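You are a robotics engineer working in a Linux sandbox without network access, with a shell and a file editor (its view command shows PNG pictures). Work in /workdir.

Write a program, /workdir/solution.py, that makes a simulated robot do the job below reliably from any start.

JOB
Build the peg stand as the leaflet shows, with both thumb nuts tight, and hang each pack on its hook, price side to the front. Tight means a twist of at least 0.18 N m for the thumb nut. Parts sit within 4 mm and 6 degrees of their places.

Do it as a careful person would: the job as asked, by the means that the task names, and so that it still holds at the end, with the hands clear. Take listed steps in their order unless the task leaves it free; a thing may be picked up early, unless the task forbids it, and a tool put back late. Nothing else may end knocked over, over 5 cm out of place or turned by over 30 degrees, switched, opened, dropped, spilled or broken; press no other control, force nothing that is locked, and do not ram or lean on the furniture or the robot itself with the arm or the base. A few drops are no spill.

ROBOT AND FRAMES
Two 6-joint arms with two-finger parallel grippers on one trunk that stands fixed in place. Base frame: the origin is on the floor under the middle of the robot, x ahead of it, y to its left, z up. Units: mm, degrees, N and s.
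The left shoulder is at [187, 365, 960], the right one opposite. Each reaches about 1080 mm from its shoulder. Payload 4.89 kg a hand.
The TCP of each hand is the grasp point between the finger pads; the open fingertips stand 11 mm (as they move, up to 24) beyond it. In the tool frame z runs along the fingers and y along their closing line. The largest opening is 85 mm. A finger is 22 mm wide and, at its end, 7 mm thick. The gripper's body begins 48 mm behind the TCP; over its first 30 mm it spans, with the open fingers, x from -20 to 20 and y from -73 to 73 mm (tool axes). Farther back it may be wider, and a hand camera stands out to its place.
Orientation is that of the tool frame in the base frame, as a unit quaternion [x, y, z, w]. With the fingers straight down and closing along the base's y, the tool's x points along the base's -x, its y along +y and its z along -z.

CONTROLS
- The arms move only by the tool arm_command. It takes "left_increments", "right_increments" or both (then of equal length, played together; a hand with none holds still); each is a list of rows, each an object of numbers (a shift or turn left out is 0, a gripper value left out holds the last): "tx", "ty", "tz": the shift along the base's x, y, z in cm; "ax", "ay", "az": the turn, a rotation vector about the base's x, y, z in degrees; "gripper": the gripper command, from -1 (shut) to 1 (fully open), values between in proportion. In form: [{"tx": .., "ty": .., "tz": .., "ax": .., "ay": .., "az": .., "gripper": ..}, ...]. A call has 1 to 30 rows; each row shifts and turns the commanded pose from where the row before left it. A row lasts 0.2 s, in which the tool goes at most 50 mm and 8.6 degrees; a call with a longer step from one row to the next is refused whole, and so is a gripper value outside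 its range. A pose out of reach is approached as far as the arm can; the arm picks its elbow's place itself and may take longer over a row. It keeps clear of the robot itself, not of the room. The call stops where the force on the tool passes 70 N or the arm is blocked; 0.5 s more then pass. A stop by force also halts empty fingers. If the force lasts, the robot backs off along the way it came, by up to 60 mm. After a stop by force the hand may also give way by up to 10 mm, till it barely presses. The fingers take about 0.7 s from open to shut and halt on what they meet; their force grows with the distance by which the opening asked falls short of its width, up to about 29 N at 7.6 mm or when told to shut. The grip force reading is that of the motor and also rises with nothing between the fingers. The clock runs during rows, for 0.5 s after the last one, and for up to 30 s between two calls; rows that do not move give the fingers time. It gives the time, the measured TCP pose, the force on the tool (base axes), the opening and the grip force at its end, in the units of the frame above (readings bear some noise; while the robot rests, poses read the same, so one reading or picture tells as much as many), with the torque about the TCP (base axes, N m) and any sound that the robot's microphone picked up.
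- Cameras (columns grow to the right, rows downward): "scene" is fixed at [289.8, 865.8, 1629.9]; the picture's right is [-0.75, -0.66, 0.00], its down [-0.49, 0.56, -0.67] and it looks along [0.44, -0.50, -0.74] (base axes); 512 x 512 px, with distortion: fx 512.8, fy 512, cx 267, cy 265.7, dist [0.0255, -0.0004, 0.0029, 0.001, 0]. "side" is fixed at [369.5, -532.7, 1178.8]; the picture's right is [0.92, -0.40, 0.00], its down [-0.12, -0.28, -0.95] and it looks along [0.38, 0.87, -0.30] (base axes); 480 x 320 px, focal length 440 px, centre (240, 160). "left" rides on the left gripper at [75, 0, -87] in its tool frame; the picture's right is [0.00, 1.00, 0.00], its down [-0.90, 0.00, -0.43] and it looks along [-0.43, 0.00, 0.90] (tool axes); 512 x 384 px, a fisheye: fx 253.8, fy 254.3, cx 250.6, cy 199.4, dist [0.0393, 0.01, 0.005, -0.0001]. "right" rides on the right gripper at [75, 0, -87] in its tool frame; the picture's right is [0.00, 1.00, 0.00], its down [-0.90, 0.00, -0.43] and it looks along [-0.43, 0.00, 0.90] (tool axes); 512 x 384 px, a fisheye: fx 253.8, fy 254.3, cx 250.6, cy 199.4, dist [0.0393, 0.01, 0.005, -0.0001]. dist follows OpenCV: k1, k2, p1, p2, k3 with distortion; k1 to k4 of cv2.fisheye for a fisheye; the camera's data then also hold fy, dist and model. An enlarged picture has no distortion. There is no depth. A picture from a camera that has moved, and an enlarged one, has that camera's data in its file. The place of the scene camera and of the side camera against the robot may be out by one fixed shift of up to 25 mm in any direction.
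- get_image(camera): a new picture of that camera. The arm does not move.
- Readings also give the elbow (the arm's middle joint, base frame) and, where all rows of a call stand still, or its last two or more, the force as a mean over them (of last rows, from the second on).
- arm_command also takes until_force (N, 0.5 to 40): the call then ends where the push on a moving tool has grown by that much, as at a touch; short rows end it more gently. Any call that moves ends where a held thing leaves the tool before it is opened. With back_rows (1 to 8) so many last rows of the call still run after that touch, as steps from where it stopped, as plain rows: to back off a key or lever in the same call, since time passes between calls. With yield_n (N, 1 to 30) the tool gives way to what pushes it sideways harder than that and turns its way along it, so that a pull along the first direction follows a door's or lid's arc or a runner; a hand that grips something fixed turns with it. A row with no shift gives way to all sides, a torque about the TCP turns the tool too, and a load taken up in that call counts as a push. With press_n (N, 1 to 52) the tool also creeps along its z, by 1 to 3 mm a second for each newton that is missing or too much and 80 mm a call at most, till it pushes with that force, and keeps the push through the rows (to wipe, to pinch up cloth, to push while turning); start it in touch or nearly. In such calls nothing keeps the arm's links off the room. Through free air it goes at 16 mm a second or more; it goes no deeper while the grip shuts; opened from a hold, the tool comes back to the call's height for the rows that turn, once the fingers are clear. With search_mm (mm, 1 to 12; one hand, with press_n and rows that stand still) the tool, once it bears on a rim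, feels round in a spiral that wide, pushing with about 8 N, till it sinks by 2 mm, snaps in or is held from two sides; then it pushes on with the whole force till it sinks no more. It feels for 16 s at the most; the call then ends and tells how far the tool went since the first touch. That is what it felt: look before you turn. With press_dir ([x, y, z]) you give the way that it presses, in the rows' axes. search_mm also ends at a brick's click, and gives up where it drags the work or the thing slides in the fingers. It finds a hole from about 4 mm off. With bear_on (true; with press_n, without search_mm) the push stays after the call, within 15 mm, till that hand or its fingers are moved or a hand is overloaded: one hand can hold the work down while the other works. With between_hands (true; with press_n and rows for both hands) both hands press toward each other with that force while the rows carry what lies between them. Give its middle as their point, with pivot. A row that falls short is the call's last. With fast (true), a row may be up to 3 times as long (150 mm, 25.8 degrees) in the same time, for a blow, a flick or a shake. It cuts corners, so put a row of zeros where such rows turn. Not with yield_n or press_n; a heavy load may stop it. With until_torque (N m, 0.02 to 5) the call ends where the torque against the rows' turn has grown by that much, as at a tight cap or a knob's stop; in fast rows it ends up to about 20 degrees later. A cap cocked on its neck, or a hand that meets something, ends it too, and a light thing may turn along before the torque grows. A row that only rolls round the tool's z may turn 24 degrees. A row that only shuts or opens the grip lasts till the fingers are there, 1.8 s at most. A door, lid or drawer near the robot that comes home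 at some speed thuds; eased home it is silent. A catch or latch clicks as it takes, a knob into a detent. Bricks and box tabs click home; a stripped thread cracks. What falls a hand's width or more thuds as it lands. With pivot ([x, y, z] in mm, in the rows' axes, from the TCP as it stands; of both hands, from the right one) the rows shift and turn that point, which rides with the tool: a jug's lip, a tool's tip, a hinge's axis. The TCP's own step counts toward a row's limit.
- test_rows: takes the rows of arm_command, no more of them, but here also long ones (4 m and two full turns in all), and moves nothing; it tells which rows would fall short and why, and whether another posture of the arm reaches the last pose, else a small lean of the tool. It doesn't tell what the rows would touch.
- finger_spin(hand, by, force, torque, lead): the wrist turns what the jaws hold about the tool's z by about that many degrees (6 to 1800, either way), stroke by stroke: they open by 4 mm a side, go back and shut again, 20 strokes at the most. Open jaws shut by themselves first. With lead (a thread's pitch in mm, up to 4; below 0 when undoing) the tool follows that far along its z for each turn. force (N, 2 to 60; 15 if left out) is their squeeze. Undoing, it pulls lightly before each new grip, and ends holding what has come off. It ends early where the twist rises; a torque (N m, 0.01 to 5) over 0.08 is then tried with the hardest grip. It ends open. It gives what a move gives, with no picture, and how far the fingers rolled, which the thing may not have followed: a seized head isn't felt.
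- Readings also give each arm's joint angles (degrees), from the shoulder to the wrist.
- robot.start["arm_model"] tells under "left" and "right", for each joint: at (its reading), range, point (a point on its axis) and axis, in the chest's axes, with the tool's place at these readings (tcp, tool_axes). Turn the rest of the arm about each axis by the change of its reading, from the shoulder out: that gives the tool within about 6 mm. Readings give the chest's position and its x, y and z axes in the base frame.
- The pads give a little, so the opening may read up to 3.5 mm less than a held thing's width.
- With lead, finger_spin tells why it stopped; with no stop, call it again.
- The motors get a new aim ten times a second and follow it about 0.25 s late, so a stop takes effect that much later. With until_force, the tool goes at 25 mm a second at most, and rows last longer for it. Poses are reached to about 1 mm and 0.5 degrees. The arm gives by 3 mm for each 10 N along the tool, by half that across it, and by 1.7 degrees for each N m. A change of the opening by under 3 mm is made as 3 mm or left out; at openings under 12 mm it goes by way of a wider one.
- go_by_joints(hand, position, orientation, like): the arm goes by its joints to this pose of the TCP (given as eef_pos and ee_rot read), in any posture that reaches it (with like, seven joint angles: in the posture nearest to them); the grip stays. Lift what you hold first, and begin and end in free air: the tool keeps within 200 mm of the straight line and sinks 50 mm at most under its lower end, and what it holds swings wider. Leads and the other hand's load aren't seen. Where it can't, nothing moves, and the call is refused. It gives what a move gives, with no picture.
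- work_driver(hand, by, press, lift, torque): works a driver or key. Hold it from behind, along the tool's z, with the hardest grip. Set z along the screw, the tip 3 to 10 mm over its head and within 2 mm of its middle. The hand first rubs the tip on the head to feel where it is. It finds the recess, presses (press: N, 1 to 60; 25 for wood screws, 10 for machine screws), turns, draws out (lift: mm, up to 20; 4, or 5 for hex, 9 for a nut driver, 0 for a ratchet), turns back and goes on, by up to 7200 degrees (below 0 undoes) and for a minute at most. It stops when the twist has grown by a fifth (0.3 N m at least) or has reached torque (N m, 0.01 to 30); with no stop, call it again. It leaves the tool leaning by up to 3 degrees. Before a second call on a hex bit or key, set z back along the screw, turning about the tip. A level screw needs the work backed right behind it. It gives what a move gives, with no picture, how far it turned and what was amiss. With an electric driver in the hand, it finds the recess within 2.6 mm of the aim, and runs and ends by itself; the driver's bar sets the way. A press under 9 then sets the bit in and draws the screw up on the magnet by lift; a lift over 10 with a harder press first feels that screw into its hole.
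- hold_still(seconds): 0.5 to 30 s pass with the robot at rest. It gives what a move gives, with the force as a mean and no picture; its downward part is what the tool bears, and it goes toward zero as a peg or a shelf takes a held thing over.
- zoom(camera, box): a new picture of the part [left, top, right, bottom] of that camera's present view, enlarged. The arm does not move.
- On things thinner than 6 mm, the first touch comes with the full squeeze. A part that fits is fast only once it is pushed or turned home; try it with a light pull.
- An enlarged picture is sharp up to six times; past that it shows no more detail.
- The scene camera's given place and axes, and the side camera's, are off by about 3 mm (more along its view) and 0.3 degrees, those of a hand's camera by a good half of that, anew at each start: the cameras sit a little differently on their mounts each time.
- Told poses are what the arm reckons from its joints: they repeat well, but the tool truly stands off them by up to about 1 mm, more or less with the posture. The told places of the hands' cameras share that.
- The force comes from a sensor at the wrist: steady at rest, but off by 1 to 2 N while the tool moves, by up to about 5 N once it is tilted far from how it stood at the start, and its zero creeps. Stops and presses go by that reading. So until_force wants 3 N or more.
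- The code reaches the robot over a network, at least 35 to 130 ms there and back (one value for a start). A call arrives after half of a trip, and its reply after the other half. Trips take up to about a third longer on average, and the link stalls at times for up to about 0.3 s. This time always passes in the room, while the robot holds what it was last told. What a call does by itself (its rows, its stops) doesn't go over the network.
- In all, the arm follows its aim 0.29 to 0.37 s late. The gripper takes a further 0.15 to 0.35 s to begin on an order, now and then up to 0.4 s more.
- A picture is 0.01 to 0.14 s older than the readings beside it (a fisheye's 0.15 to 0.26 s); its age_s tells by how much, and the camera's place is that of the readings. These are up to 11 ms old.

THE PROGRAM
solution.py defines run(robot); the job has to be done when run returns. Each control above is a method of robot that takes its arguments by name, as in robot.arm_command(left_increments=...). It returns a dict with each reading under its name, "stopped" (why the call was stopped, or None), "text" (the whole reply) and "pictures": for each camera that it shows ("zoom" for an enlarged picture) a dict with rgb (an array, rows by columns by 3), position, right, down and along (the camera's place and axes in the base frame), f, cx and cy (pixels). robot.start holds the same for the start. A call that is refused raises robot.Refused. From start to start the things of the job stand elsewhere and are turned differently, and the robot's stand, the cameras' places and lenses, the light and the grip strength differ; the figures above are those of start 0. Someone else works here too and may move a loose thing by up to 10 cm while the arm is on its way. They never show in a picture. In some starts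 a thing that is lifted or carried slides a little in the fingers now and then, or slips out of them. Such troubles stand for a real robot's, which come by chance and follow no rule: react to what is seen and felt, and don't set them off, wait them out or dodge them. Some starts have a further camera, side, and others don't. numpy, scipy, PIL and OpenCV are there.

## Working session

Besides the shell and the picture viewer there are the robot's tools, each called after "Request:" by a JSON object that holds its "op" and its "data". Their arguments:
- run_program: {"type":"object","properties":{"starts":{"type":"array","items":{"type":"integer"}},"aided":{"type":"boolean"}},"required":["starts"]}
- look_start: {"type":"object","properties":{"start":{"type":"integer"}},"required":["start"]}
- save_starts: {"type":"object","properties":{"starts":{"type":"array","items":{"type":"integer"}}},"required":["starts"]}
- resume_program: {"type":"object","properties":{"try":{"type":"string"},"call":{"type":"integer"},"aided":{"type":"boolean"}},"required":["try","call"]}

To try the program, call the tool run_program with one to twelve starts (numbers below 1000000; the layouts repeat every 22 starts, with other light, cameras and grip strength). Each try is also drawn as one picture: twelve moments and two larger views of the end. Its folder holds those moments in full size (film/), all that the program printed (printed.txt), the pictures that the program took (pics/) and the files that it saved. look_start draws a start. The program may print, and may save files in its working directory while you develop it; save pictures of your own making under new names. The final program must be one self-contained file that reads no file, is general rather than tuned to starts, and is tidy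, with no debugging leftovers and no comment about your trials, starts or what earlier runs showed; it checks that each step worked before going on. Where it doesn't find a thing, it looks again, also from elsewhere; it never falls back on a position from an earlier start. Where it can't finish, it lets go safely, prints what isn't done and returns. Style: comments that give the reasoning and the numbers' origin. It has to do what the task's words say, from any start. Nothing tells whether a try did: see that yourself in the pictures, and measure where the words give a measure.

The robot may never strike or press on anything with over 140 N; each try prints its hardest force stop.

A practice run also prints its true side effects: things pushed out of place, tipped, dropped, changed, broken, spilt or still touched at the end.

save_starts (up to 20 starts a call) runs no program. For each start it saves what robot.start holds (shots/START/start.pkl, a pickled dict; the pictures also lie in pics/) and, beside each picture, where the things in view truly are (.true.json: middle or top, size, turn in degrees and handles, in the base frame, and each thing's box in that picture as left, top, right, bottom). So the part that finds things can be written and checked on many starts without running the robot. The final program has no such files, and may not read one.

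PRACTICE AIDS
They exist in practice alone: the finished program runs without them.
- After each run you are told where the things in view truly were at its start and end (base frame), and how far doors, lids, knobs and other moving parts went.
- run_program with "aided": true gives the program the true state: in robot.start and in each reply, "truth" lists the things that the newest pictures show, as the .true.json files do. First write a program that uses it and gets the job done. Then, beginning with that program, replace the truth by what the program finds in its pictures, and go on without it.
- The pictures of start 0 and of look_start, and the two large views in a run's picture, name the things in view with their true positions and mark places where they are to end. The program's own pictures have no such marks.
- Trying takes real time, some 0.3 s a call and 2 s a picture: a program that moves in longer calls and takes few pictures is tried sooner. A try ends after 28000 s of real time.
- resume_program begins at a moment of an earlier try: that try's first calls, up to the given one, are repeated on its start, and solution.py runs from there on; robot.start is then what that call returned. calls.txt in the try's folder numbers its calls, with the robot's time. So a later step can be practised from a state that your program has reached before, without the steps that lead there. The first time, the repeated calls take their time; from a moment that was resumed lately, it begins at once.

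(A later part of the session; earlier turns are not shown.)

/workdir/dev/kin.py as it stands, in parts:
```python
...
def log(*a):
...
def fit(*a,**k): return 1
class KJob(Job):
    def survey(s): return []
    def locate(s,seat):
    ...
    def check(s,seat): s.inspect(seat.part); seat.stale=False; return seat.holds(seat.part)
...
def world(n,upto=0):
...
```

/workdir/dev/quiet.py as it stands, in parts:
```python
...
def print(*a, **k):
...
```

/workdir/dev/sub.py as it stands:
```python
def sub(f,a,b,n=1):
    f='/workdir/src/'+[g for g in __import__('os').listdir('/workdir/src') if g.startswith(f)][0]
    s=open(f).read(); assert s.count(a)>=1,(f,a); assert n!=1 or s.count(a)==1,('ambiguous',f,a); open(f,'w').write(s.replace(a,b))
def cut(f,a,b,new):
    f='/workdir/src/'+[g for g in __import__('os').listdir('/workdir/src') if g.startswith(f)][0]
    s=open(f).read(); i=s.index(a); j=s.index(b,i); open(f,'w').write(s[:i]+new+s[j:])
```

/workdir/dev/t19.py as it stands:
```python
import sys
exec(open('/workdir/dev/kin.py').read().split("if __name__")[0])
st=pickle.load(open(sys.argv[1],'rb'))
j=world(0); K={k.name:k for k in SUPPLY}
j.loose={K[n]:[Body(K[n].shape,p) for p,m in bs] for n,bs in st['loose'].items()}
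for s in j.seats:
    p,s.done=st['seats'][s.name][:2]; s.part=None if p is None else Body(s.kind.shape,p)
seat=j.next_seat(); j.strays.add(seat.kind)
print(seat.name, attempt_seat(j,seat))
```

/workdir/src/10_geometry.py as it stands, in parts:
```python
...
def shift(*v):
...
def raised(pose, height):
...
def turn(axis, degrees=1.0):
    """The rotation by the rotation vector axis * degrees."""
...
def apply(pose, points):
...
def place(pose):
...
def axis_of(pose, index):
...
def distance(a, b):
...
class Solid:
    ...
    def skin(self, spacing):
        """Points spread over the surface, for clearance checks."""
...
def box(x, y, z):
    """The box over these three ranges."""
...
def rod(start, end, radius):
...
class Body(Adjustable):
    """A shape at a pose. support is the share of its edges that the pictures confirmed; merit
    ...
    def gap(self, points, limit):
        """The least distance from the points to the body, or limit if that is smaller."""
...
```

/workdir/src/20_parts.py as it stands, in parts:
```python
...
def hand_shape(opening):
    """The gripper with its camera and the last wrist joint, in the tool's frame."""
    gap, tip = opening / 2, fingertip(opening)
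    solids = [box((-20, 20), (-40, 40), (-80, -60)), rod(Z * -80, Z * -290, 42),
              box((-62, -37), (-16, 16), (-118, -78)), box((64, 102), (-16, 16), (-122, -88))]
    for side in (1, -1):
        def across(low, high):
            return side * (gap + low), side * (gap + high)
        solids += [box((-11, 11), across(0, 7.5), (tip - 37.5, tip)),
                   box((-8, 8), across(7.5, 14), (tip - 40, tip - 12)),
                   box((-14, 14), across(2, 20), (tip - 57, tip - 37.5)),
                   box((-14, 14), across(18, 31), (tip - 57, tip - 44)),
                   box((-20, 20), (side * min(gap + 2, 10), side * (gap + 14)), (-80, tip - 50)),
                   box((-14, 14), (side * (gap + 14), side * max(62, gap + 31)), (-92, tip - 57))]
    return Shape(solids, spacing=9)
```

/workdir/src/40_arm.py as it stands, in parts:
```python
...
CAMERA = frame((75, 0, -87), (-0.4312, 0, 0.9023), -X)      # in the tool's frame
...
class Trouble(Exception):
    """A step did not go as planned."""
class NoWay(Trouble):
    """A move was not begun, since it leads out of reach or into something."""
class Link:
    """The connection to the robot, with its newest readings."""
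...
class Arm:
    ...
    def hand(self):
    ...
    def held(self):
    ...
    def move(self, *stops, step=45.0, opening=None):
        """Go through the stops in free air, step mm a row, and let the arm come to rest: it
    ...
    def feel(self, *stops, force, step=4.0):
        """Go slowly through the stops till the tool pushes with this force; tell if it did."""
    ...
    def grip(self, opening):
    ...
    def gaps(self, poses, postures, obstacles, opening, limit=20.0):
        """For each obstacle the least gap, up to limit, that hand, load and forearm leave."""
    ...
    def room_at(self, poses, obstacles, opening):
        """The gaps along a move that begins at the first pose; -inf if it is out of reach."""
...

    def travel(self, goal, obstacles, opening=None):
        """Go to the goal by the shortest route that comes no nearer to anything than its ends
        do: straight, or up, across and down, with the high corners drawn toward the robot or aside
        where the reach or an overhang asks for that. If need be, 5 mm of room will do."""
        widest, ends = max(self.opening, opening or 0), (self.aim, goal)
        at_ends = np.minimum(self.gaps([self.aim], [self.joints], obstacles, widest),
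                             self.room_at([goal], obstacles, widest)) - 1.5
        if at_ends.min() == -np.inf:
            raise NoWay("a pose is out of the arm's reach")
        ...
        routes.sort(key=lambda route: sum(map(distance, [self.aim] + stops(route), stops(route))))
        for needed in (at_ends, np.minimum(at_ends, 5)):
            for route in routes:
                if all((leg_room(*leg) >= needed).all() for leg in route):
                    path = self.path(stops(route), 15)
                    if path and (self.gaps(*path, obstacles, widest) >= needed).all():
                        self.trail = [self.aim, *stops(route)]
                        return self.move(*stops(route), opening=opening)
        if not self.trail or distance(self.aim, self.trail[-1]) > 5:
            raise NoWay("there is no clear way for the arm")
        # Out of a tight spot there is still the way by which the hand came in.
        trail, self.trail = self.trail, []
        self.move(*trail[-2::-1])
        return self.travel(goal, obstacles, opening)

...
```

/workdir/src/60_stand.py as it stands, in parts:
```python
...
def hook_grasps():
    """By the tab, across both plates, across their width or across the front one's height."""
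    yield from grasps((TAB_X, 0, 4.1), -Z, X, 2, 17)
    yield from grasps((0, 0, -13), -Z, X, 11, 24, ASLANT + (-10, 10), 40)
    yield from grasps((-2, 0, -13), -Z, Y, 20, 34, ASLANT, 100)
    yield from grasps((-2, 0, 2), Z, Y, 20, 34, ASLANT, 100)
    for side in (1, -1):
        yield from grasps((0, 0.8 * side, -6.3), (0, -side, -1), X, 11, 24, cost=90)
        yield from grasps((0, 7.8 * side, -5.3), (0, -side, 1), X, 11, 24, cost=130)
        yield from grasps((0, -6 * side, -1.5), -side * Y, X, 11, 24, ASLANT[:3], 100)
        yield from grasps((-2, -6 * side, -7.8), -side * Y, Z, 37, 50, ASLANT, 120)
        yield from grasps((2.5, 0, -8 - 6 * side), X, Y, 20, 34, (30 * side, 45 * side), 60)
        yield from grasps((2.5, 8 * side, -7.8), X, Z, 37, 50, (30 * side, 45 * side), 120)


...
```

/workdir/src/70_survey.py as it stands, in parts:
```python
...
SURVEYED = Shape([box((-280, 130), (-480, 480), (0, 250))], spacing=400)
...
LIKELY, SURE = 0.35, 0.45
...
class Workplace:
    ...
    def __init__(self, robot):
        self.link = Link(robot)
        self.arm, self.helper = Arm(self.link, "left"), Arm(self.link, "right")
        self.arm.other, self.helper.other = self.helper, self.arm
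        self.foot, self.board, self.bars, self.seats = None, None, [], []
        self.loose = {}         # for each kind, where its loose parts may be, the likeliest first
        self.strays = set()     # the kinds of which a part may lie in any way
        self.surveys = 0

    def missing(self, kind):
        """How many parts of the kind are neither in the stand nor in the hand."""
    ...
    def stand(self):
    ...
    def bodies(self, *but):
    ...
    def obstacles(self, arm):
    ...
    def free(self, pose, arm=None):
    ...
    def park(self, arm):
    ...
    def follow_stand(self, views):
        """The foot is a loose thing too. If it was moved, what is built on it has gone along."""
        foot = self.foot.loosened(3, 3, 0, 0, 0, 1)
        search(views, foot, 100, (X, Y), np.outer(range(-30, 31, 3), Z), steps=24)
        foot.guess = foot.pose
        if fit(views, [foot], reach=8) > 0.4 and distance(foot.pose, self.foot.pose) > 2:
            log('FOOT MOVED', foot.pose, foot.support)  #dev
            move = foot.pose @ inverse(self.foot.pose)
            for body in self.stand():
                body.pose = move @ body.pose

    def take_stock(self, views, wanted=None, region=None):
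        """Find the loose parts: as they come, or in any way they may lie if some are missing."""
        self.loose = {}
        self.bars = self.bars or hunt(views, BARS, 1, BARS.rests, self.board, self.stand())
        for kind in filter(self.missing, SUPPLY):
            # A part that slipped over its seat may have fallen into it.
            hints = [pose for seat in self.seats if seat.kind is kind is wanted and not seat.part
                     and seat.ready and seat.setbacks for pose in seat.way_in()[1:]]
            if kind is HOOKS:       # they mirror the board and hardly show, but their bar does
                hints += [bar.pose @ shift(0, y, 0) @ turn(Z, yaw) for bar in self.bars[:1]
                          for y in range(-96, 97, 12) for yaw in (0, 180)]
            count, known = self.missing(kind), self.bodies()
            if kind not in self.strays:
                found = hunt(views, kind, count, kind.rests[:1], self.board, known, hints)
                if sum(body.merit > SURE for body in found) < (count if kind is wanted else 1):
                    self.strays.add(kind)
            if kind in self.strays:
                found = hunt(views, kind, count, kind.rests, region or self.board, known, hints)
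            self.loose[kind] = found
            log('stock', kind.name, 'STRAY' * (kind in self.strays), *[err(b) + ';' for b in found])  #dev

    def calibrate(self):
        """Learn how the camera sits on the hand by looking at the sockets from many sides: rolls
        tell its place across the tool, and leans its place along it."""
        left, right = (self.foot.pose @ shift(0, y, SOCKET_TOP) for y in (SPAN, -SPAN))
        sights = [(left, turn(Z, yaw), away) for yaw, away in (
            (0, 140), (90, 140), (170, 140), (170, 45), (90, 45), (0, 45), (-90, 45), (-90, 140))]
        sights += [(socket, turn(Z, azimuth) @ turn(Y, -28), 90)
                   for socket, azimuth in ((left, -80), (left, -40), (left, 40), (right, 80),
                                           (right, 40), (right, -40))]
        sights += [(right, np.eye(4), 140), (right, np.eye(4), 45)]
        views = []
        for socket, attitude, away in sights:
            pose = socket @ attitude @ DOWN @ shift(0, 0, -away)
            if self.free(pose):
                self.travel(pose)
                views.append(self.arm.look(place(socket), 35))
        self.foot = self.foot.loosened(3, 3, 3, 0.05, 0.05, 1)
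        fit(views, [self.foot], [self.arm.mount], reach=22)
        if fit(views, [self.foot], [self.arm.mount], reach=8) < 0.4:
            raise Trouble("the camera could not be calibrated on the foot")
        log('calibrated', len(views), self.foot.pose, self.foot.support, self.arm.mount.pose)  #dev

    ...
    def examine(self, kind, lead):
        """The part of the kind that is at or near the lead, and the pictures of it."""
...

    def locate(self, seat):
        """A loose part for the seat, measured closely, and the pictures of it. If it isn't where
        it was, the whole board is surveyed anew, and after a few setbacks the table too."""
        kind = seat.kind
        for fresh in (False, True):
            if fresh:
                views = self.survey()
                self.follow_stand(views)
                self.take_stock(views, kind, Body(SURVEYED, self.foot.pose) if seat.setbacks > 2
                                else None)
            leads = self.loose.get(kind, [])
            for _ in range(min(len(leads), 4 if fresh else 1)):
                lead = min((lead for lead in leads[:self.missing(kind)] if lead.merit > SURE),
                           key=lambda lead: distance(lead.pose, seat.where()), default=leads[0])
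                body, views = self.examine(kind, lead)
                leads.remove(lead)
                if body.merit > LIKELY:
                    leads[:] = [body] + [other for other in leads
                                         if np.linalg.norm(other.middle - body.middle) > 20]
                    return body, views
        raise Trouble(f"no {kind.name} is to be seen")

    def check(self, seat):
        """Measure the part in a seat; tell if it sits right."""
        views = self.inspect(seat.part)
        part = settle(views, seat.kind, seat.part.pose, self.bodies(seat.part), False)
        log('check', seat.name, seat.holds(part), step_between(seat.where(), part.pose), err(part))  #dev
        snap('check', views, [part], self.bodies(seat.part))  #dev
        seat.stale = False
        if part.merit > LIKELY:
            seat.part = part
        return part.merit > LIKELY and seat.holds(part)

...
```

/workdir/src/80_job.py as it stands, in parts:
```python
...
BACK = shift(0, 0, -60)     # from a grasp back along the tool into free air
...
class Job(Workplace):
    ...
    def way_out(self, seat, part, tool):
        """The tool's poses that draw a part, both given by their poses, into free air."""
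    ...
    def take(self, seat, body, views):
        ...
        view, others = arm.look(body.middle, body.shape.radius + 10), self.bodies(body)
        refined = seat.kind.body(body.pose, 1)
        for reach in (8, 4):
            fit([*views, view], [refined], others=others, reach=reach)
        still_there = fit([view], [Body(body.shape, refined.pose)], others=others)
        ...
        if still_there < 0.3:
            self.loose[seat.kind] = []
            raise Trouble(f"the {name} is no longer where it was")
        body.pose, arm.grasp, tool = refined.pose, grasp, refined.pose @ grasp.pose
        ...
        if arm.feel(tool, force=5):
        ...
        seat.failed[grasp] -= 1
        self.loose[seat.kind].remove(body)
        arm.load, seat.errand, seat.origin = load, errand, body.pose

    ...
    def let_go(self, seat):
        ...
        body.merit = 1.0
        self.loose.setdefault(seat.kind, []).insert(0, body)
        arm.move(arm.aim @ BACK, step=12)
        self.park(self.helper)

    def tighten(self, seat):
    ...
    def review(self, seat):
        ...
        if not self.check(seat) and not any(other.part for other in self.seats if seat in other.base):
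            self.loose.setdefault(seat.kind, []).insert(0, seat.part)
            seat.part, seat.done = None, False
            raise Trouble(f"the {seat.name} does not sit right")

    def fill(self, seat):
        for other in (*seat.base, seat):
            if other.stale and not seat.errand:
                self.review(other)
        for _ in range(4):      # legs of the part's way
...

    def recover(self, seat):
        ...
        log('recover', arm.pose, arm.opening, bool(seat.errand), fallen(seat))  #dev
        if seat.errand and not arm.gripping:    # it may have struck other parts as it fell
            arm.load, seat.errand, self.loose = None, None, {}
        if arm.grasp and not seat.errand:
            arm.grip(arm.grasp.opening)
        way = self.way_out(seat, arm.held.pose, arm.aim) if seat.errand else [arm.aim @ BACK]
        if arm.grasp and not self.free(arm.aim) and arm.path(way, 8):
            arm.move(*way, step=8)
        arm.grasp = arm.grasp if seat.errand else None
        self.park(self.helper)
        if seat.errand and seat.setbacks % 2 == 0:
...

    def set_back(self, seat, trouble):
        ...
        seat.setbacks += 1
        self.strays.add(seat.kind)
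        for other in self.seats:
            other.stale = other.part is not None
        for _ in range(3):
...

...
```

View /workdir/runs/026_start8/film.png

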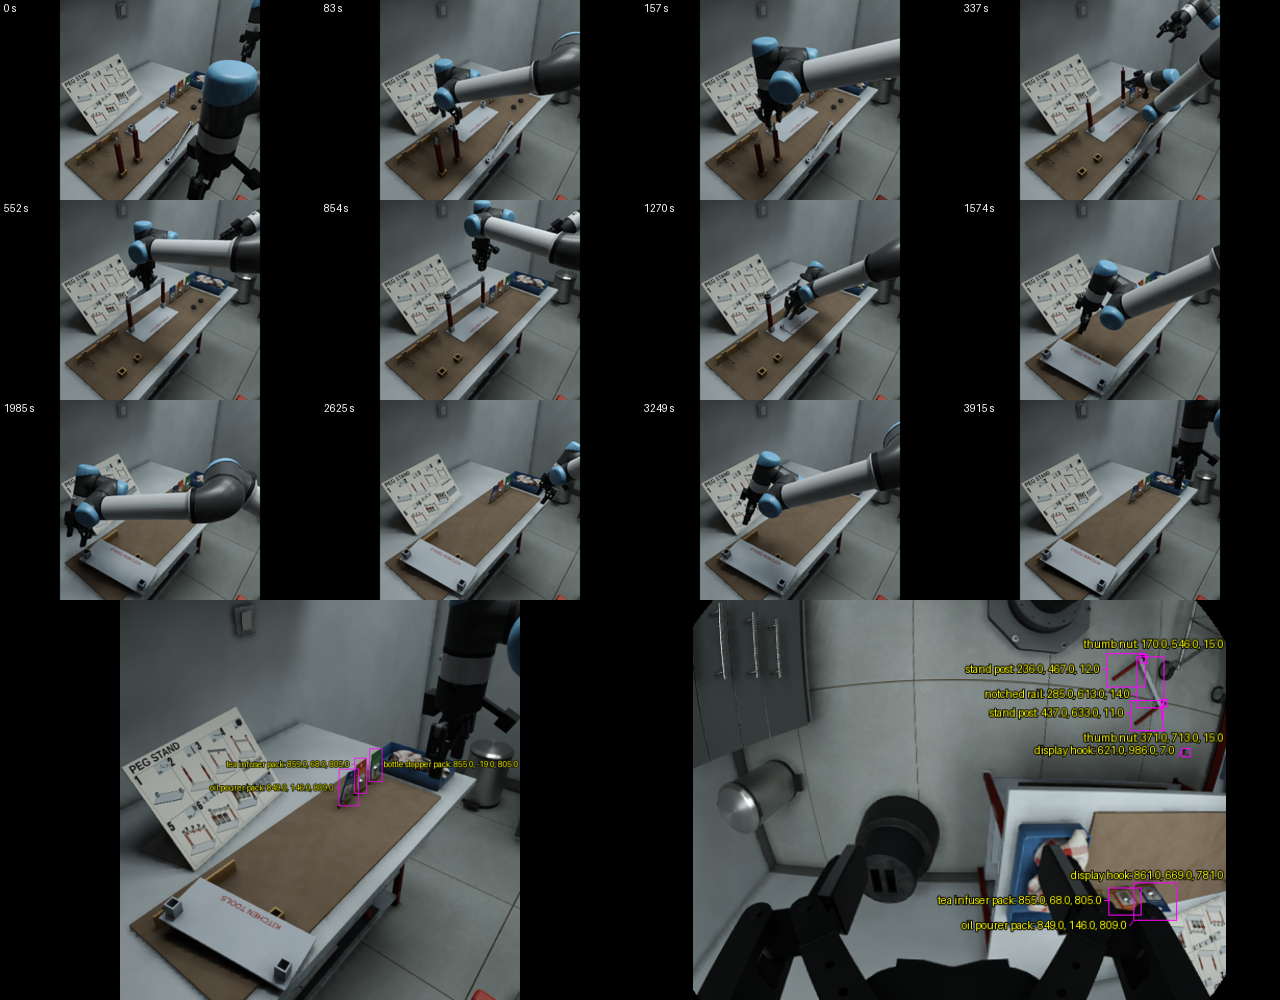

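```bash
cd /workdir; awk '/^\[403 /,/^\[530 /' runs/026_start8/log.txt | grep -v settle | cut -c1-250 | head -90; sed -n 430,520p runs/026_start8/calls.txt | awk '{printf "%s:%s:%s ", $1,$2,substr($4,1,4)}'
```

```text
[403 1036s] SOUND heard: thud
INJECTED drop at [ 856.  443. 1039.]
left hook: a move stopped: the held thing left the tool
[405 1038s] recover [ 855.6  443.  1039. ]r[127.1 127.1   0. ] 0.00 True [([861, 745, 781], -90.0, 1), ([861, 670, 781], -90.0, 1), ([797, 457, 770], -90.0, 8)]
[406 1040s] checkpoint
[410 1048s] check rail True [ 1.   0.1  0.8 -0.  -0.4  0. ] [860.  369.7 942.8] m0.67 s0.77 t0/0 err[-0.  -0.3  0.8]
[428 1070s] stock orange pack  [855.2  67.5 808.6] m0.84 s0.85 t2/0 err[ 0.2 -0.5  3.6];
[428 1070s] stock green pack  [856. -20. 807.] m0.81 s0.84 t3/0 err[ 1. -1.  2.];
[428 1070s] stock blue pack  [854.9 154.7 805. ] m0.71 s0.79 t1/0 err[-0.1 -0.3  0. ];
[428 1070s] stock hook STRAY [863.2 670.  776.6] m0.65 s0.66 t6/1 err[ 2.2 -0.  -4.4]; [796.  456.9 770.3] m0.59 s0.61 t4/8 err[-1.  -0.1  0.3]; [865.8 747.2 774.5] m0.55 s0.56 t5/1 err[ 4.8  2.2 -6.5]; [915.4 669.9 799. ] m0.40 s0.41 t0/1 err[54.4 -
[432 1107s] examined hook [796.5 456.  770.1] m0.66 s0.68 t7/8 err[-0.5 -1.   0.1]
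[432 1107s] plan stopover 17 156.24 33.84 [673.2 306.6 775.2]r[  -6.7   -2.8 -134.9] 
[435 1146s] hover 0.42 [796.5 456.2 770.1] m0.00 s0.60 t7/8 err[-0.5 -0.8  0.1]
left hook: the fingers met something on their way to the hook
[438 1151s] recover [818.9 455.9 841.4]r[-179.4   -0.2  -11.7] 33.50 False [([861, 745, 781], -90.0, 1), ([861, 670, 781], -90.0, 1), ([797, 457, 770], -90.0, 8)]
[440 1154s] checkpoint
[444 1165s] check rail True [ 0.6  0.   0.8 -0.  -0.5  0. ] [859.5 369.7 942.8] m0.66 s0.76 t0/0 err[-0.5 -0.3  0.8]
[448 1173s] examined hook [796.3 456.4 770.3] m0.70 s0.71 t7/8 err[-0.7 -0.6  0.3]
[448 1173s] plan stopover 18 159.66 33.83 [719.6 306.6 775.2]r[ -2.2  -5.4 -45. ] 
[450 1206s] hover 0.76 [796.3 456.4 770.4] m0.00 s0.73 t7/8 err[-0.7 -0.6  0.4]
[453 1212s] gripped 20.00 [815.5 456.3 794.4]r[ -0.  152.8   0.2]
[454 1216s] STOP stopped in row 13 (left hand): the held thing left the tool; the commanded pose is now the measured one
left hook: a move stopped in row 13 (left hand): the held thing left the tool; the commanded pose is now the measured one
[455 1217s] recover [810.8 456.3 842.6]r[  0.  152.8   0.2] 0.00 False [([861, 745, 781], -90.0, 1), ([861, 670, 781], -90.0, 1), ([793, 457, 770], -90.0, 8)]
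[456 1218s] checkpoint
[460 1227s] check rail True [ 0.8  0.1  1.1 -0.  -0.5  0. ] [859.7 369.8 943. ] m0.66 s0.75 t1/0 err[-0.3 -0.2  1. ]
[464 1235s] examined hook [793.  456.6 770.4] m0.68 s0.70 t7/8 err[-0.  -0.4  0.4]
[464 1235s] plan  64 138.65 0 [859.9 444.8 950.5]r[ 0.  0. -0.] 
[466 1268s] hover 0.59 [793.2 456.6 770.2] m0.00 s0.65 t7/8 err[ 0.2 -0.4  0.2]
[469 1275s] gripped 11.60 [824.4 438.5 793.1]r[-100.4 -105.4  -48.7]
left hook: there is no clear way for the arm
[471 1293s] recover [823.  429.5 841.6]r[-100.4 -105.6  -48.9] 11.60 True [([861, 745, 781], -90.0, 1), ([861, 670, 781], -90.0, 1), ([792, 448, 818], -91.0, 8)]
[473 1297s] STOP stopped in row 4 (left hand): the held thing left the tool; the commanded pose is now the measured one
left hook: a move stopped in row 4 (left hand): the held thing left the tool; the commanded pose is now the measured one
[474 1298s] recover [823.7 438.1 864.9]r[-100.5 -105.9  -48.7] 0.00 True [([861, 745, 781], -90.0, 1), ([861, 670, 781], -90.0, 1), ([789, 474, 761], -164.0, 90)]
left hook: a move fell short
[477 1304s] recover [818.2 398.2 900.9]r[ -99.4 -103.2  -48.2] 22.40 False [([861, 745, 781], -90.0, 1), ([861, 670, 781], -90.0, 1), ([840, 455, 768], 178.0, 93)]
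[479 1308s] checkpoint
[483 1318s] check rail False [-4.5 -5.9 -2.7 -0.  -0.5 -0. ] [854.4 363.7 939.3] m0.07 s0.09 t1/10 err[  34.4 -109.3 -278.7]
[488 1329s] SOUND heard: thud, thud
[490 1331s] SOUND heard: thud, thud
left hook: a move fell short
[491 1332s] recover [ 628.9  628.9 1113.6]r[-49.9 158.   -4.8] 84.50 False [([861, 745, 781], -90.0, 1), ([861, 669, 781], -90.0, 1), ([621, 986, 7], -103.0, 90)]
[491 1332s] checkpoint
[495 1339s] check rail False [ 2.9 -2.8  8.9 -0.  -0.5 -0. ] [861.8 366.9 950.9] m0.28 s0.33 t1/22 err[  51.8 -115.1 -275.1]
[513 1360s] stock orange pack  [854.1  67.6 810.3] m0.79 s0.80 t2/0 err[-0.9 -0.4  5.3];
[513 1360s] stock green pack  [855.2 -19.7 808.1] m0.78 s0.81 t3/0 err[ 0.2 -0.7  3.1];
[513 1360s] stock blue pack STRAY [ 846.2 -100.4  792.3] m0.40 s0.63 t34/0 err[ -8.8 -81.4 -12.7];
[513 1360s] stock hook STRAY [1007.2  628.7  789.4] m0.52 s0.53 t79/1 err[146.2 -40.3   8.4]; [566.  697.5 780.9] m0.47 s0.53 t1/1 err[-295.    28.5   -0.1]; [914.6 664.8 784.6] m0.46 s0.47 t19/1 err[53.6 -4.2  3.6]; [982.5 592.7 763.4] m0.45 s0.46 t
[514 1394s] STOP stopped in row 19 (left hand): the arm was blocked (forearm on something outside); the commanded pose is now the measured one
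left hook: a move stopped in row 19 (left hand): the arm was blocked (forearm on something outside); the commanded pose is now the measured one
[515 1396s] recover [892.8 644.2 935. ]r[-53.8 146.   12.6] 85.30 False [([861, 745, 781], -90.0, 1), ([861, 669, 781], -90.0, 1), ([621, 986, 7], -103.0, 90)]
[515 1396s] checkpoint
[516 1399s] SOUND heard: thud, thud, thud, thud
[519 1402s] check rail False [ 2.8 -0.6  8.1 -0.  -0.5 -0.1] [861.7 369.  950. ] m0.28 s0.34 t1/88 err[ 576.7 -244.   936. ]
[523 1412s] examined hook [913.2 660.8 785. ] m0.10 s0.11 t19/1 err[52.2 -8.2  4. ]
[541 1455s] stock orange pack  [852.9  67.9 806.2] m0.79 s0.81 t2/0 err[-2.1 -0.1  1.2];
[541 1455s] stock green pack  [855.7 -19.8 807.6] m0.81 s0.84 t3/0 err[ 0.7 -0.8  2.6];
[541 1455s] stock blue pack STRAY [691.7 -89.6 799.3] m0.41 s0.55 t28/0 err[-163.3  -70.6   -5.7]; [ 839.4 -101.3  789.9] m0.39 s0.58 t29/0 err[-15.6 -82.3 -15.1]; [807.8 -77.  793.9] m0.33 s0.49 t152/0 err[-47.2 -58.  -11.1];
[541 1455s] stock hook STRAY [918.2 665.8 788.4] m0.43 s0.44 t8/1 err[57.2 -3.2  7.4]; [863.  737.9 791.4] m0.40 s0.41 t10/1 err[ 2.  -7.1 10.4]; [860.9 664.8 794.1] m0.37 s0.38 t1/1 err[-0.1 -4.2 13.1]; [891.  624.3 799.7] m0.36 s0.53 t20/1 err[ 30.
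[545 1494s] examined hook [919.  670.1 785.8] m0.08 s0.10 t8/1 err[58.   1.1  4.8]
[549 1521s] examined hook [857.3 735.5 781.6] m0.17 s0.18 t10/1 err[-3.7 -9.5  0.6]
[553 1549s] examined hook [818.9 612.9 778.1] m0.36 s0.45 t6/1 err[-42.1 -56.1  -2.9]
[557 1578s] examined hook [808.7 609.7 770. ] m0.14 s0.14 t7/1 err[-52.3 -59.3 -11. ]
[561 1610s] examined hook [898.  612.2 795.5] m0.21 s0.24 t21/1 err[ 37.  -56.8  14.5]
middle hook: no hook is to be seen
[562 1634s] recover [873.4 639.3 921.1]r[ 53.2 146.7 -11.8] 85.30 False [([861, 745, 781], -90.0, 1), ([861, 669, 781], -90.0, 1), ([621, 986, 7], -103.0, 90)]
[562 1634s] checkpoint
[566 1643s] check rail False [ 3.6 -3.6  7.1 -0.  -0.5 -0.1] [862.6 366.1 949. ] m0.28 s0.34 t1/88 err[ 577.6 -246.9  935. ]
[570 1652s] examined hook [904.1 750.7 757.3] m0.11 s0.19 t162/1 err[ 43.1   5.7 -23.7]
[588 1693s] stock orange pack  [853.1  67.5 806.1] m0.78 s0.80 t2/0 err[-1.9 -0.5  1.1];
[588 1693s] stock green pack  [855.2 -19.5 807.9] m0.84 s0.88 t2/0 err[ 0.2 -0.5  2.9];
[588 1693s] stock blue pack STRAY [848.  145.4 812.5] m0.58 s0.78 t15/14 err[-1.  -0.6  3.5]; [ 697.6 -100.5  796.1] m0.32 s0.54 t27/0 err[-157.4  -81.5   -8.9]; [666.9 -70.2 804.3] m0.30 s0.37 t1/0 err[-188.1  -51.2   -0.7];
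[588 1693s] stock hook STRAY [862.3 661.5 791.6] m0.33 s0.35 t1/1 err[ 1.3 -7.5 10.6]; [632.9 566.1 768.3] m0.31 s0.32 t6/1 err[-228.1 -102.9  -12.7]; [854.3 -36.3 758.2] m0.31 s0.37 t163/1 err[  -6.7 -705.3  -22.8]; [713.7 611.5 805.1] m0.28 s0.44 t
[592 1732s] examined hook [815.1 618.  767.2] m0.29 s0.36 t163/1 err[-45.9 -51.  -13.8]
[596 1760s] examined hook [625.8 572.9 750.7] m0.31 s0.32 t163/1 err[-235.2  -96.1  -30.3]
[600 1788s] examined hook [866.5 -75.9 774.6] m0.28 s0.32 t0/1 err[   5.5 -744.9   -6.4]
[604 1817s] examined hook [713.4 608.1 805.6] m0.13 s0.23 t90/1 err[-147.6  -60.9   24.6]
middle hook: no hook is to be seen
[605 1835s] recover [696.2 626.5 927.4]r[ 53.5 146.6 -11.7] 85.30 False [([861, 745, 781], -90.0, 1), ([861, 669, 781], -90.0, 1), ([621, 986, 7], -103.0, 90)]
[605 1835s] checkpoint
[609 1842s] check rail False [ 6.4 -5.   1.3 -0.  -0.5  0. ] [865.4 364.6 943.2] m0.28 s0.32 t1/88 err[ 580.4 -248.4  929.2]
[613 1851s] examined hook [707.7 -79.7 777.9] m0.26 s0.27 t90/1 err[-153.3 -748.7   -3.1]
[631 1889s] stock orange pack  [854.   67.8 810.4] m0.79 s0.80 t2/0 err[-1.  -0.2  5.4];
[631 1889s] stock green pack  [855.9 -20.1 807. ] m0.78 s0.81 t2/0 err[ 0.9 -1.1  2. ];
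[631 1889s] stock blue pack STRAY [842.5 -97.4 798.1] m0.36 s0.66 t35/0 err[-12.5 -78.4  -6.9]; [698.3 -97.  796.2] m0.25 s0.75 t148/0 err[-156.7  -78.    -8.8];
[631 1889s] stock hook STRAY [889.7 625.3 796.2] m0.45 s0.50 t36/1 err[ 28.7 -43.7  15.2]; [911.  665.7 799.5] m0.43 s0.44 t16/1 err[50.  -3.3 18.5]; [899.5 778.1 756.1] m0.34 s0.39 t90/1 err[ 38.5  33.1 -24.9]; [847.4 744.4 802.3] m0.33 s0.34 t26/1 
[635 1931s] examined hook [888.7 618.5 791.9] m0.12 s0.21 t36/1 err[ 27.7 -50.5  10.9]
[639 1960s] examined hook [901.4 660.4 779.2] m0.29 s0.30 t144/1 err[40.4 -8.6 -1.8]
[643 1990s] examined hook [898.8 779.5 747.7] m0.08 s0.09 t90/1 err[ 37.8  34.5 -33.3]
430:1103.5:zoom 431:1107.1:arm_ 432:1107.2:zoom 433:1143.9:arm_ 434:1146.2:arm_ 435:1146.3:zoom 436:1148.2:arm_ 437:1149.4:arm_ 438:1150.7:arm_ 439:1151.5:arm_ 440:1154.5:arm_ 441:1161.2:arm_ 442:1161.3:zoom 443:1165.0:arm_ 444:1165.1:zoom 445:1169.5:arm_ 446:1169.5:zoom 447:1173.2:arm_ 448:1173.3:zoom 449:1205.8:arm_ 450:1205.8:zoom 451:1207.7:arm_ 452:1210.8:arm_ 453:1212.3:arm_ 454:1215.5:arm_ 455:1216.8:arm_ 456:1218.4:arm_ 457:1223.0:arm_ 458:1223.0:zoom 459:1226.7:arm_ 460:1226.8:zoom 461:1231.2:arm_ 462:1231.2:zoom 463:1234.9:arm_ 464:1235.0:zoom 465:1268.5:arm_ 466:1268.5:zoom 467:1270.4:arm_ 468:1273.5:arm_ 469:1274.8:arm_ 470:1278.3:arm_ 471:1293.2:arm_ 472:1295.8:arm_ 473:1297.1:arm_ 474:1298.4:arm_ 475:1299.7:arm_ 476:1302.6:arm_ 477:1303.9:arm_ 478:1304.8:arm_ 479:1307.7:arm_ 480:1314.2:arm_ 481:1314.3:zoom 482:1317.9:arm_ 483:1318.0:zoom 484:1322.2:arm_ 485:1325.1:arm_ 486:1325.1:zoom 487:1327.7:arm_ 488:1328.6:arm_ 489:1328.7:zoom 490:1330.9:arm_ 491:1332.2:arm_ 492:1335.3:arm_ 493:1335.3:zoom 494:1339.0:arm_ 495:1339.0:zoom 496:1342.0:arm_ 497:1342.9:arm_ 498:1342.9:zoom 499:1345.5:arm_ 500:1346.4:arm_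 501:1346.5:zoom 502:1348.7:arm_ 503:1349.6:arm_ 504:1349.7:zoom 505:1352.3:arm_ 506:1353.2:arm_ 507:1353.2:zoom 508:1355.8:arm_ 509:1356.7:arm_ 510:1356.8:zoom 511:1359.0:arm_ 512:1359.9:arm_ 513:1359.9:zoom 514:1394.1:arm_ 515:1395.5:arm_ 516:1398.7:arm_ 517:1398.8:zoom 518:1402.5:arm_ 519:1402.5:zoom 520:1408.5:arm_ 
```

```bash
cd /workdir && cat > dev/t20.py <<'E'
exec(open('/workdir/dev/kin.py').read().split("if __name__")[0])
j=world(8,5)
def P(p,r): return shift(p)@turn(r)
for name,pose,op in (('met',P((818.9,455.9,841.4),(-179.4,-.2,-11.7)),34),('lifted',P((823,429.5,841.6),(-100.4,-105.6,-48.9)),12),('473',P((823.7,438.1,864.9),(-100.5,-105.9,-48.7)),12),('short',P((818.2,398.2,900.9),(-99.4,-103.2,-48.2)),22)):
    print(name,'z',axis_of(pose,2).round(2),'x',axis_of(pose,0).round(2),'camera',place(pose@CAMERA).round())
    for i,s in enumerate(hand_shape(op).solids):
        g=[(round(float(b.gap(apply(pose,s.skin(3)),30)),1),n) for n,b in zip(['foot','lp','rp','rail','ln','rn'],j.stand())]
        if min(g)[0]<8: print('   solid',i,min(g))
E
OMP_NUM_THREADS=1 python3 dev/t20.py; ls runs/026_start8/*_hover.jpg | sed -n 8,14p; ls runs/026_start8/film
```

```text
met z [ 0.13  0.   -0.99] x [0.99 0.   0.13] camera [882. 456. 937.]
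   solid 1 (7.3, 'rail')
   solid 3 (5.6, 'rail')
lifted z [ 0.09  0.7  -0.7 ] x [-0.09  0.71  0.7 ] camera [809. 422. 955.]
   solid 1 (3.0, 'rail')
   solid 9 (7.6, 'rail')
473 z [ 0.09  0.7  -0.71] x [-0.09  0.71  0.69] camera [809. 431. 979.]
   solid 0 (1.3, 'rail')
   solid 1 (-0.7, 'rail')
   solid 9 (-2.5, 'rail')
short z [ 0.06  0.73 -0.69] x [-0.07  0.69  0.72] camera [ 808.  387. 1015.]
   solid 0 (1.5, 'rail')
   solid 1 (2.2, 'rail')
   solid 7 (-0.6, 'rail')
   solid 9 (-3.0, 'rail')
runs/026_start8/o0250_hover.jpg
runs/026_start8/o0326_hover.jpg
runs/026_start8/o0398_hover.jpg
runs/026_start8/o0435_hover.jpg
runs/026_start8/o0450_hover.jpg
runs/026_start8/o0466_hover.jpg
runs/026_start8/o0993_hover.jpg
00_0s.png
01_83s.png
02_157s.png
03_337s.png
04_552s.png
05_854s.png
06_1270s.png
07_1574s.png
08_1985s.png
09_2625s.png
10_3249s.png
11_3915s.png
```

```bash
cd /workdir && python3 - <<'E'
import cv2,glob,numpy as np
a=cv2.imread('runs/026_start8/film/05_854s.png'); b=cv2.imread('runs/026_start8/film/00_0s.png'); c=cv2.imread('runs/026_start8/film/06_1270s.png'); d=cv2.imread('runs/026_start8/film/03_337s.png')
g=lambda im:(255*(im/255.)**.55).astype(np.uint8)
print(a.shape)
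crop=lambda im,x,y,w:cv2.resize(g(im[y:y+w,x:x+w]),(512,512),interpolation=cv2.INTER_CUBIC)
cv2.imwrite('v/hand.png',np.hstack([crop(b,290,290,220),crop(d,330,0,180),crop(c,180,150,220)]))
E
```

```text
(400, 640, 3)
```

View /workdir/v/hand.png

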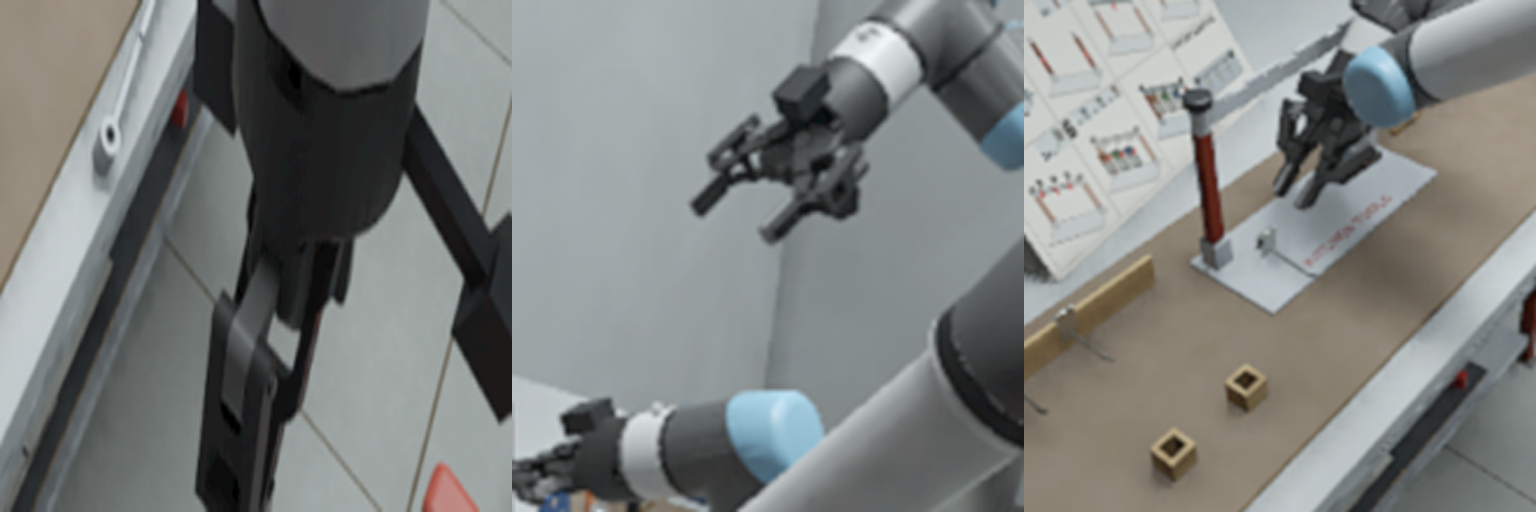

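```bash
cd /workdir && python3 - <<'E'
exec(open('dev/sub.py').read())
cut('20','    solids = [box((-20, 20), (-40, 40), (-80, -60))','    for side in (1, -1):\n        def across','''    # What lies behind the fingers is taken some 3 mm larger than it is.
    solids = [box((-23, 23), (-43, 43), (-80, -57)), rod(Z * -77, Z * -290, 44),
              box((-65, -37), (-19, 19), (-121, -75)), box((37, 105), (-19, 19), (-130, -88))]
''')
sub('20','''                   box((-20, 20), (side * min(gap + 2, 10), side * (gap + 14)), (-80, tip - 50)),
                   box((-14, 14), (side * (gap + 14), side * max(62, gap + 31)), (-92, tip - 57))]''',
'''                   box((-22, 22), (side * min(gap + 2, 10), side * (gap + 14)), (-80, tip - 50)),
                   box((-17, 17), (side * (gap + 14), side * max(65, gap + 34)), (-95, tip - 57))]''')
cut('40','    def travel(self, goal','        if not self.trail or','''    def passes(self, stops, obstacles, opening, needed):
        """Whether the move through the stops is in reach and leaves the needed gaps."""
        path = self.path(stops, 8 if len(stops) < 2 else 15)
        return path is not None and (self.gaps(*path, obstacles, opening) >= needed).all()

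    def withdraw(self, stops, obstacles):
        """Draw the hand out of what it is in by these stops, unless they lead into something."""
        here = self.gaps([self.aim], [self.joints], obstacles, self.opening)
        if self.passes(stops, obstacles, self.opening, np.minimum(here - 1.5, 1)):
            if self.feel(*stops, force=15):
                raise Trouble("the hand is caught")

    def travel(self, goal, obstacles, opening=None):
        """Go to the goal by the shortest route that comes no nearer to anything than its ends
        do: straight, or up, across and down, with the high corners drawn toward the robot or aside
        where the reach or an overhang asks for that. If need be, the hand stays level till it is
        under the corner, and 5 mm of room will do."""
        widest, ends = max(self.opening, opening or 0), (self.aim, goal)
        at_ends = np.minimum(self.gaps([self.aim], [self.joints], obstacles, widest),
                             self.room_at([goal], obstacles, widest)) - 1.5
        if at_ends.min() == -np.inf:
            raise NoWay("a pose is out of the arm's reach")
        top = max(pose[2, 3] for pose in ends)

        @functools.cache
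        def corners(end, rise, back, aside, level):
            """The stops from the height of the crossing down to one of the ends."""
            low = shift(back, aside, 0) @ ends[end]
            return [raised(low, top + rise - low[2, 3]), *[low] * level]

        @functools.cache
        def leg_room(end, *leg):
            return self.room_at([*corners(end, *leg), ends[end]], obstacles, widest)

        def stops(route):
            return [*corners(*route[0])[::-1], *corners(*route[1]), goal] if route else [goal]

        def routes():
            yield []
            for levels in ([False], [False, True]):
                legs = [*itertools.product((0, -50, -110, -190), (0, -80, 80), levels)]
                yield from sorted(
                    ([(0, rise, *up), (1, rise, *down)] for rise in (0, 40, 80, 130, 180, 240)
                     for up in legs for down in legs if (up[2] or down[2]) == levels[-1]),
                    key=lambda route: sum(map(distance, [self.aim] + stops(route), stops(route))))

        for needed in (at_ends, np.minimum(at_ends, 5)):
            for route in routes():
                if (all((leg_room(*leg) >= needed).all() for leg in route)
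                        and self.passes(stops(route), obstacles, widest, needed)):
                    self.trail = [self.aim, *stops(route)]
                    return self.move(*stops(route), opening=opening)
''')
sub('40',"path = self.path(stops, 8 if len(stops) < 2 else 15)","path = self.path(stops, 12)")
cut('80','        if seat.errand and not arm.gripping:','        self.park(self.helper)\n        if seat.errand and seat.setbacks','''        if seat.errand and not arm.gripping:
            arm.load = seat.errand = None
        if arm.grasp and not seat.errand:
            arm.grip(arm.grasp.opening)
        if arm.grasp and not self.free(arm.aim):
            arm.withdraw(self.way_out(seat, arm.held.pose, arm.aim) if seat.errand
                         else [arm.aim @ BACK], self.obstacles(arm))
        arm.grasp = arm.grasp if seat.errand else None
''')
sub('80','''        self.strays.add(seat.kind)
        for other''','''        self.strays.add(seat.kind)
        self.upset = True
        for other''')
sub('80','''    def fill(self, seat):
        for other''','''    def fill(self, seat):
        if self.upset and not seat.errand:
            self.resurvey(seat)
        for other''')
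sub('80',"            self.loose[seat.kind] = []\n","            self.loose[seat.kind].remove(body)\n")
sub('70','''        self.surveys = 0
''','''        self.surveys = 0
        self.upset = False      # whether things may have been moved since the last survey
''')
cut('70','        if fit(views, [foot], reach=8) > 0.4 and','            log(\'FOOT MOVED','''        if fit(views, [foot], reach=8) < 0.35:
            raise Trouble("the foot of the stand is not to be seen")
        if distance(foot.pose, self.foot.pose) > 2:
''')
sub('70','''        self.loose = {}
        self.bars =''','''        before, self.loose = self.loose, {}
        self.bars =''')
sub('70','''            count, known = self.missing(kind), self.bodies()
''','''            count, known = self.missing(kind), self.bodies()
            hints += [body.pose for body in before.get(kind, [])[:count]]
''')
sub('70','''    def calibrate(self):''','''    def resurvey(self, seat):
        """Survey the board anew, and after a few setbacks the table too. A part that was last
        seen from close by stays a lead, for it may hang where a survey hardly shows it."""
        views, kind = self.survey(), seat.kind
        last = [body for body in self.loose.get(kind, [])[:1] if body.merit > SURE]
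        self.follow_stand(views)
        self.take_stock(views, kind, Body(SURVEYED, self.foot.pose) if seat.setbacks > 2 else None)
        for body in last:
            self.put_first(kind, body)
        self.upset = False

    def put_first(self, kind, body):
        self.loose[kind] = [body] + [other for other in self.loose.get(kind, [])
                                     if np.linalg.norm(other.middle - body.middle) > 20]

    def calibrate(self):''')
cut('70','    def locate(self, seat):','    def check(self, seat):','''    def locate(self, seat):
        """A loose part for the seat, measured closely, and the pictures of it. If it isn't where
        it was, a new survey gives further leads."""
        kind = seat.kind
        for tries in (1, 4):
            if tries > 1:
                self.resurvey(seat)
            leads = self.loose.get(kind, [])
            for _ in range(min(len(leads), tries)):
                lead = min((lead for lead in leads[:self.missing(kind)] if lead.merit > SURE),
                           key=lambda lead: distance(lead.pose, seat.where()), default=leads[0])
                body, views = self.examine(kind, lead)
                leads.remove(lead)
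                if body.merit > LIKELY:
                    self.put_first(kind, body)
                    return body, views
        raise Trouble(f"no {kind.name} is to be seen")

''')
sub('80',"        self.loose.setdefault(seat.kind, []).insert(0, body)\n","        self.put_first(seat.kind, body)\n")
sub('80',"            self.loose.setdefault(seat.kind, []).insert(0, seat.part)\n","            self.put_first(seat.kind, seat.part)\n")
E
cat >> dev/log.py <<'E'
_T0, DEV_LIMIT = _time.time(), 1500
_limited_call = Link.call
def _call_in_time(self, control, **arguments):
    if _time.time() - _T0 > DEV_LIMIT: raise RuntimeError('dev time limit')
    return _limited_call(self, control, **arguments)
Link.call = _call_in_time
E
(OMP_NUM_THREADS=1 python3 dev/kin.py nominal 0 1 2 3 &  OMP_NUM_THREADS=1 python3 dev/kin.py nominal 5 8 9 11; wait)
```

```text
5 ok g0/0 h0 1s | ok g0/0 h0 2s | ok g0/45 h0 2s | ok g0/0 h0 2s | ok g0/0 h0 2s | ok g0/45 h0 3s | ok g0/45 h0 3s | ok g0/45 h0 3s | ok g0/45 h0 3s | ok g2/65 h0 3s | ok g55/55 h0 2s |
0 ok g0/0 h0 1s | ok g0/0 h0 1s | ok g0/45 h0 2s | ok g0/0 h0 2s | ok g0/0 h0 2s | ok g0/45 h0 3s | ok g0/45 h0 3s | ok g0/45 h0 3s | ok g0/45 h0 3s | ok g2/65 h0 3s | ok g55/55 h0 2s |
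8 ok g0/0 h0 2s | ok g0/0 h0 2s | ok g0/45 h0 2s | ok g0/0 h0 2s | ok g0/0 h0 2s | ok g0/45 h0 3s | ok g0/45 h0 3s | ok g0/45 h0 2s | ok g0/45 h0 3s | ok g2/65 h0 3s | ok g55/55 h0 2s |
1 ok g0/0 h0 1s | ok g0/0 h0 1s | ok g0/45 h0 1s | ok g0/0 h0 2s | ok g0/0 h0 2s | ok g0/45 h0 3s | ok g0/45 h0 3s | ok g0/45 h0 2s | ok g0/45 h0 3s | ok g2/65 h0 4s | ok g55/55 h0 2s |
9 ok g0/0 h0 2s | ok g0/0 h0 1s | ok g0/45 h0 2s | ok g0/0 h0 2s | ok g0/0 h0 2s | ok g0/45 h0 3s | ok g0/45 h0 3s | ok g0/45 h0 3s | ok g0/45 h0 3s | ok g2/65 h0 3s | ok g55/55 h0 2s |
2 ok g0/0 h0 1s | ok g0/0 h0 2s | ok g0/45 h0 2s | ok g0/0 h0 2s | ok g0/0 h0 2s | ok g0/45 h0 3s | ok g0/45 h0 3s | ok g0/45 h0 3s | ok g0/45 h0 3s | ok g2/65 h0 3s | ok g55/55 h0 3s |
11 ok g0/0 h0 1s | ok g0/0 h0 2s | ok g0/45 h0 2s | ok g0/0 h0 2s | ok g0/0 h0 2s | ok g0/45 h0 3s | ok g0/45 h0 3s | ok g0/45 h0 3s | ok g0/45 h0 3s | ok g2/65 h0 3s | ok g55/55 h0 2s |
3 ok g0/0 h0 1s | ok g0/0 h0 2s | ok g0/45 h0 2s | ok g0/0 h0 2s | ok g0/0 h0 2s | ok g0/45 h0 3s | ok g0/45 h0 3s | ok g0/45 h0 3s | ok g0/45 h0 3s | ok g2/65 h0 3s | ok g55/55 h0 3s |
```

```bash
cd /workdir && sed -i 's/j=world(0);/j=world(int(sys.argv[1].split("start")[1].split("\/")[0])%22);/' dev/t19.py && (OMP_NUM_THREADS=1 python3 dev/t19.py runs/026_start8/state0456.pkl;  OMP_NUM_THREADS=1 python3 dev/t19.py runs/026_start8/state0406.pkl) & (cd /workdir; OMP_NUM_THREADS=1 timeout 400 python3 dev/kin.py 5,6,7 14 1); wait
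```

```text
left hook ok stopg18/160 g1/34 h0 22s
0 middle hook rest 3 [794 672] z [ 0.5 -0.9  0. ] ok stopg85/163 stopg59/191 g1/24 h0 53s
1 right hook rest 2 [884 610] z [-0.3 -1.   0. ] ok stopg75/126 stopg65/127 g1/24 h0 56s
2 right hook rest 0 [824 512] z [-0.1 -0.1  1. ] ok g37/148 h0 4s
3 right hook rest 4 [868 655] z [ 0.  -0.3 -1. ] ok stopg39/158 g37/130 h0 21s
4 middle hook rest 0 [796 470] z [-0.1 -0.   1. ] ok g8/152 h0 2s
5 right hook rest 4 [833 294] z [-0.3 -0.  -1. ] ok stopg32/187 stopg39/161 g37/130 h0 50s
6 right hook rest 1 [845 345] z [ 0.3 -0.9  0. ] ok stopg55/217 g37/131 h0 20s
7 right hook rest 4 [824 367] z [ 0.2  0.2 -1. ] ok stopg66/169 stopg65/125 g1/24 h0 57s
8 left hook rest 1 [756 419] z [ 0.5 -0.9  0. ] ok stopg47/129 stopg36/125 g0/24 h0 57s
9 middle hook rest 0 [877 618] z [-0.1 -0.   1. ] ok g0/45 h0 2s
10 middle hook rest 1 [737 536] z [-0.2 -1.   0. ] ok g8/160 h0 3s
11 middle hook rest 0 [828 443] z [0.1 0.  1. ] ok stopg299/241ROUGH g1/24 h0 6s
12 middle hook rest 0 [917 365] z [ 0.  -0.1  1. ] FAIL the hand cannot take the hook as it lies  6s
13 right hook rest 0 [861 651] z [ 0.1 -0.   1. ] ok g0/41 h0 2sTraceback (most recent call last):
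  File "/workdir/dev/t19.py", line 9, in <module>
    print(seat.name, attempt_seat(j,seat))
                     ~~~~~~~~~~~~^^^^^^^^
  File "<string>", line 56, in attempt_seat
  File "src", line 2048, in fill
  File "<string>", line 33, in locate
KeyError: <__main__.Kind object at 0x7fd9a980b230>
```

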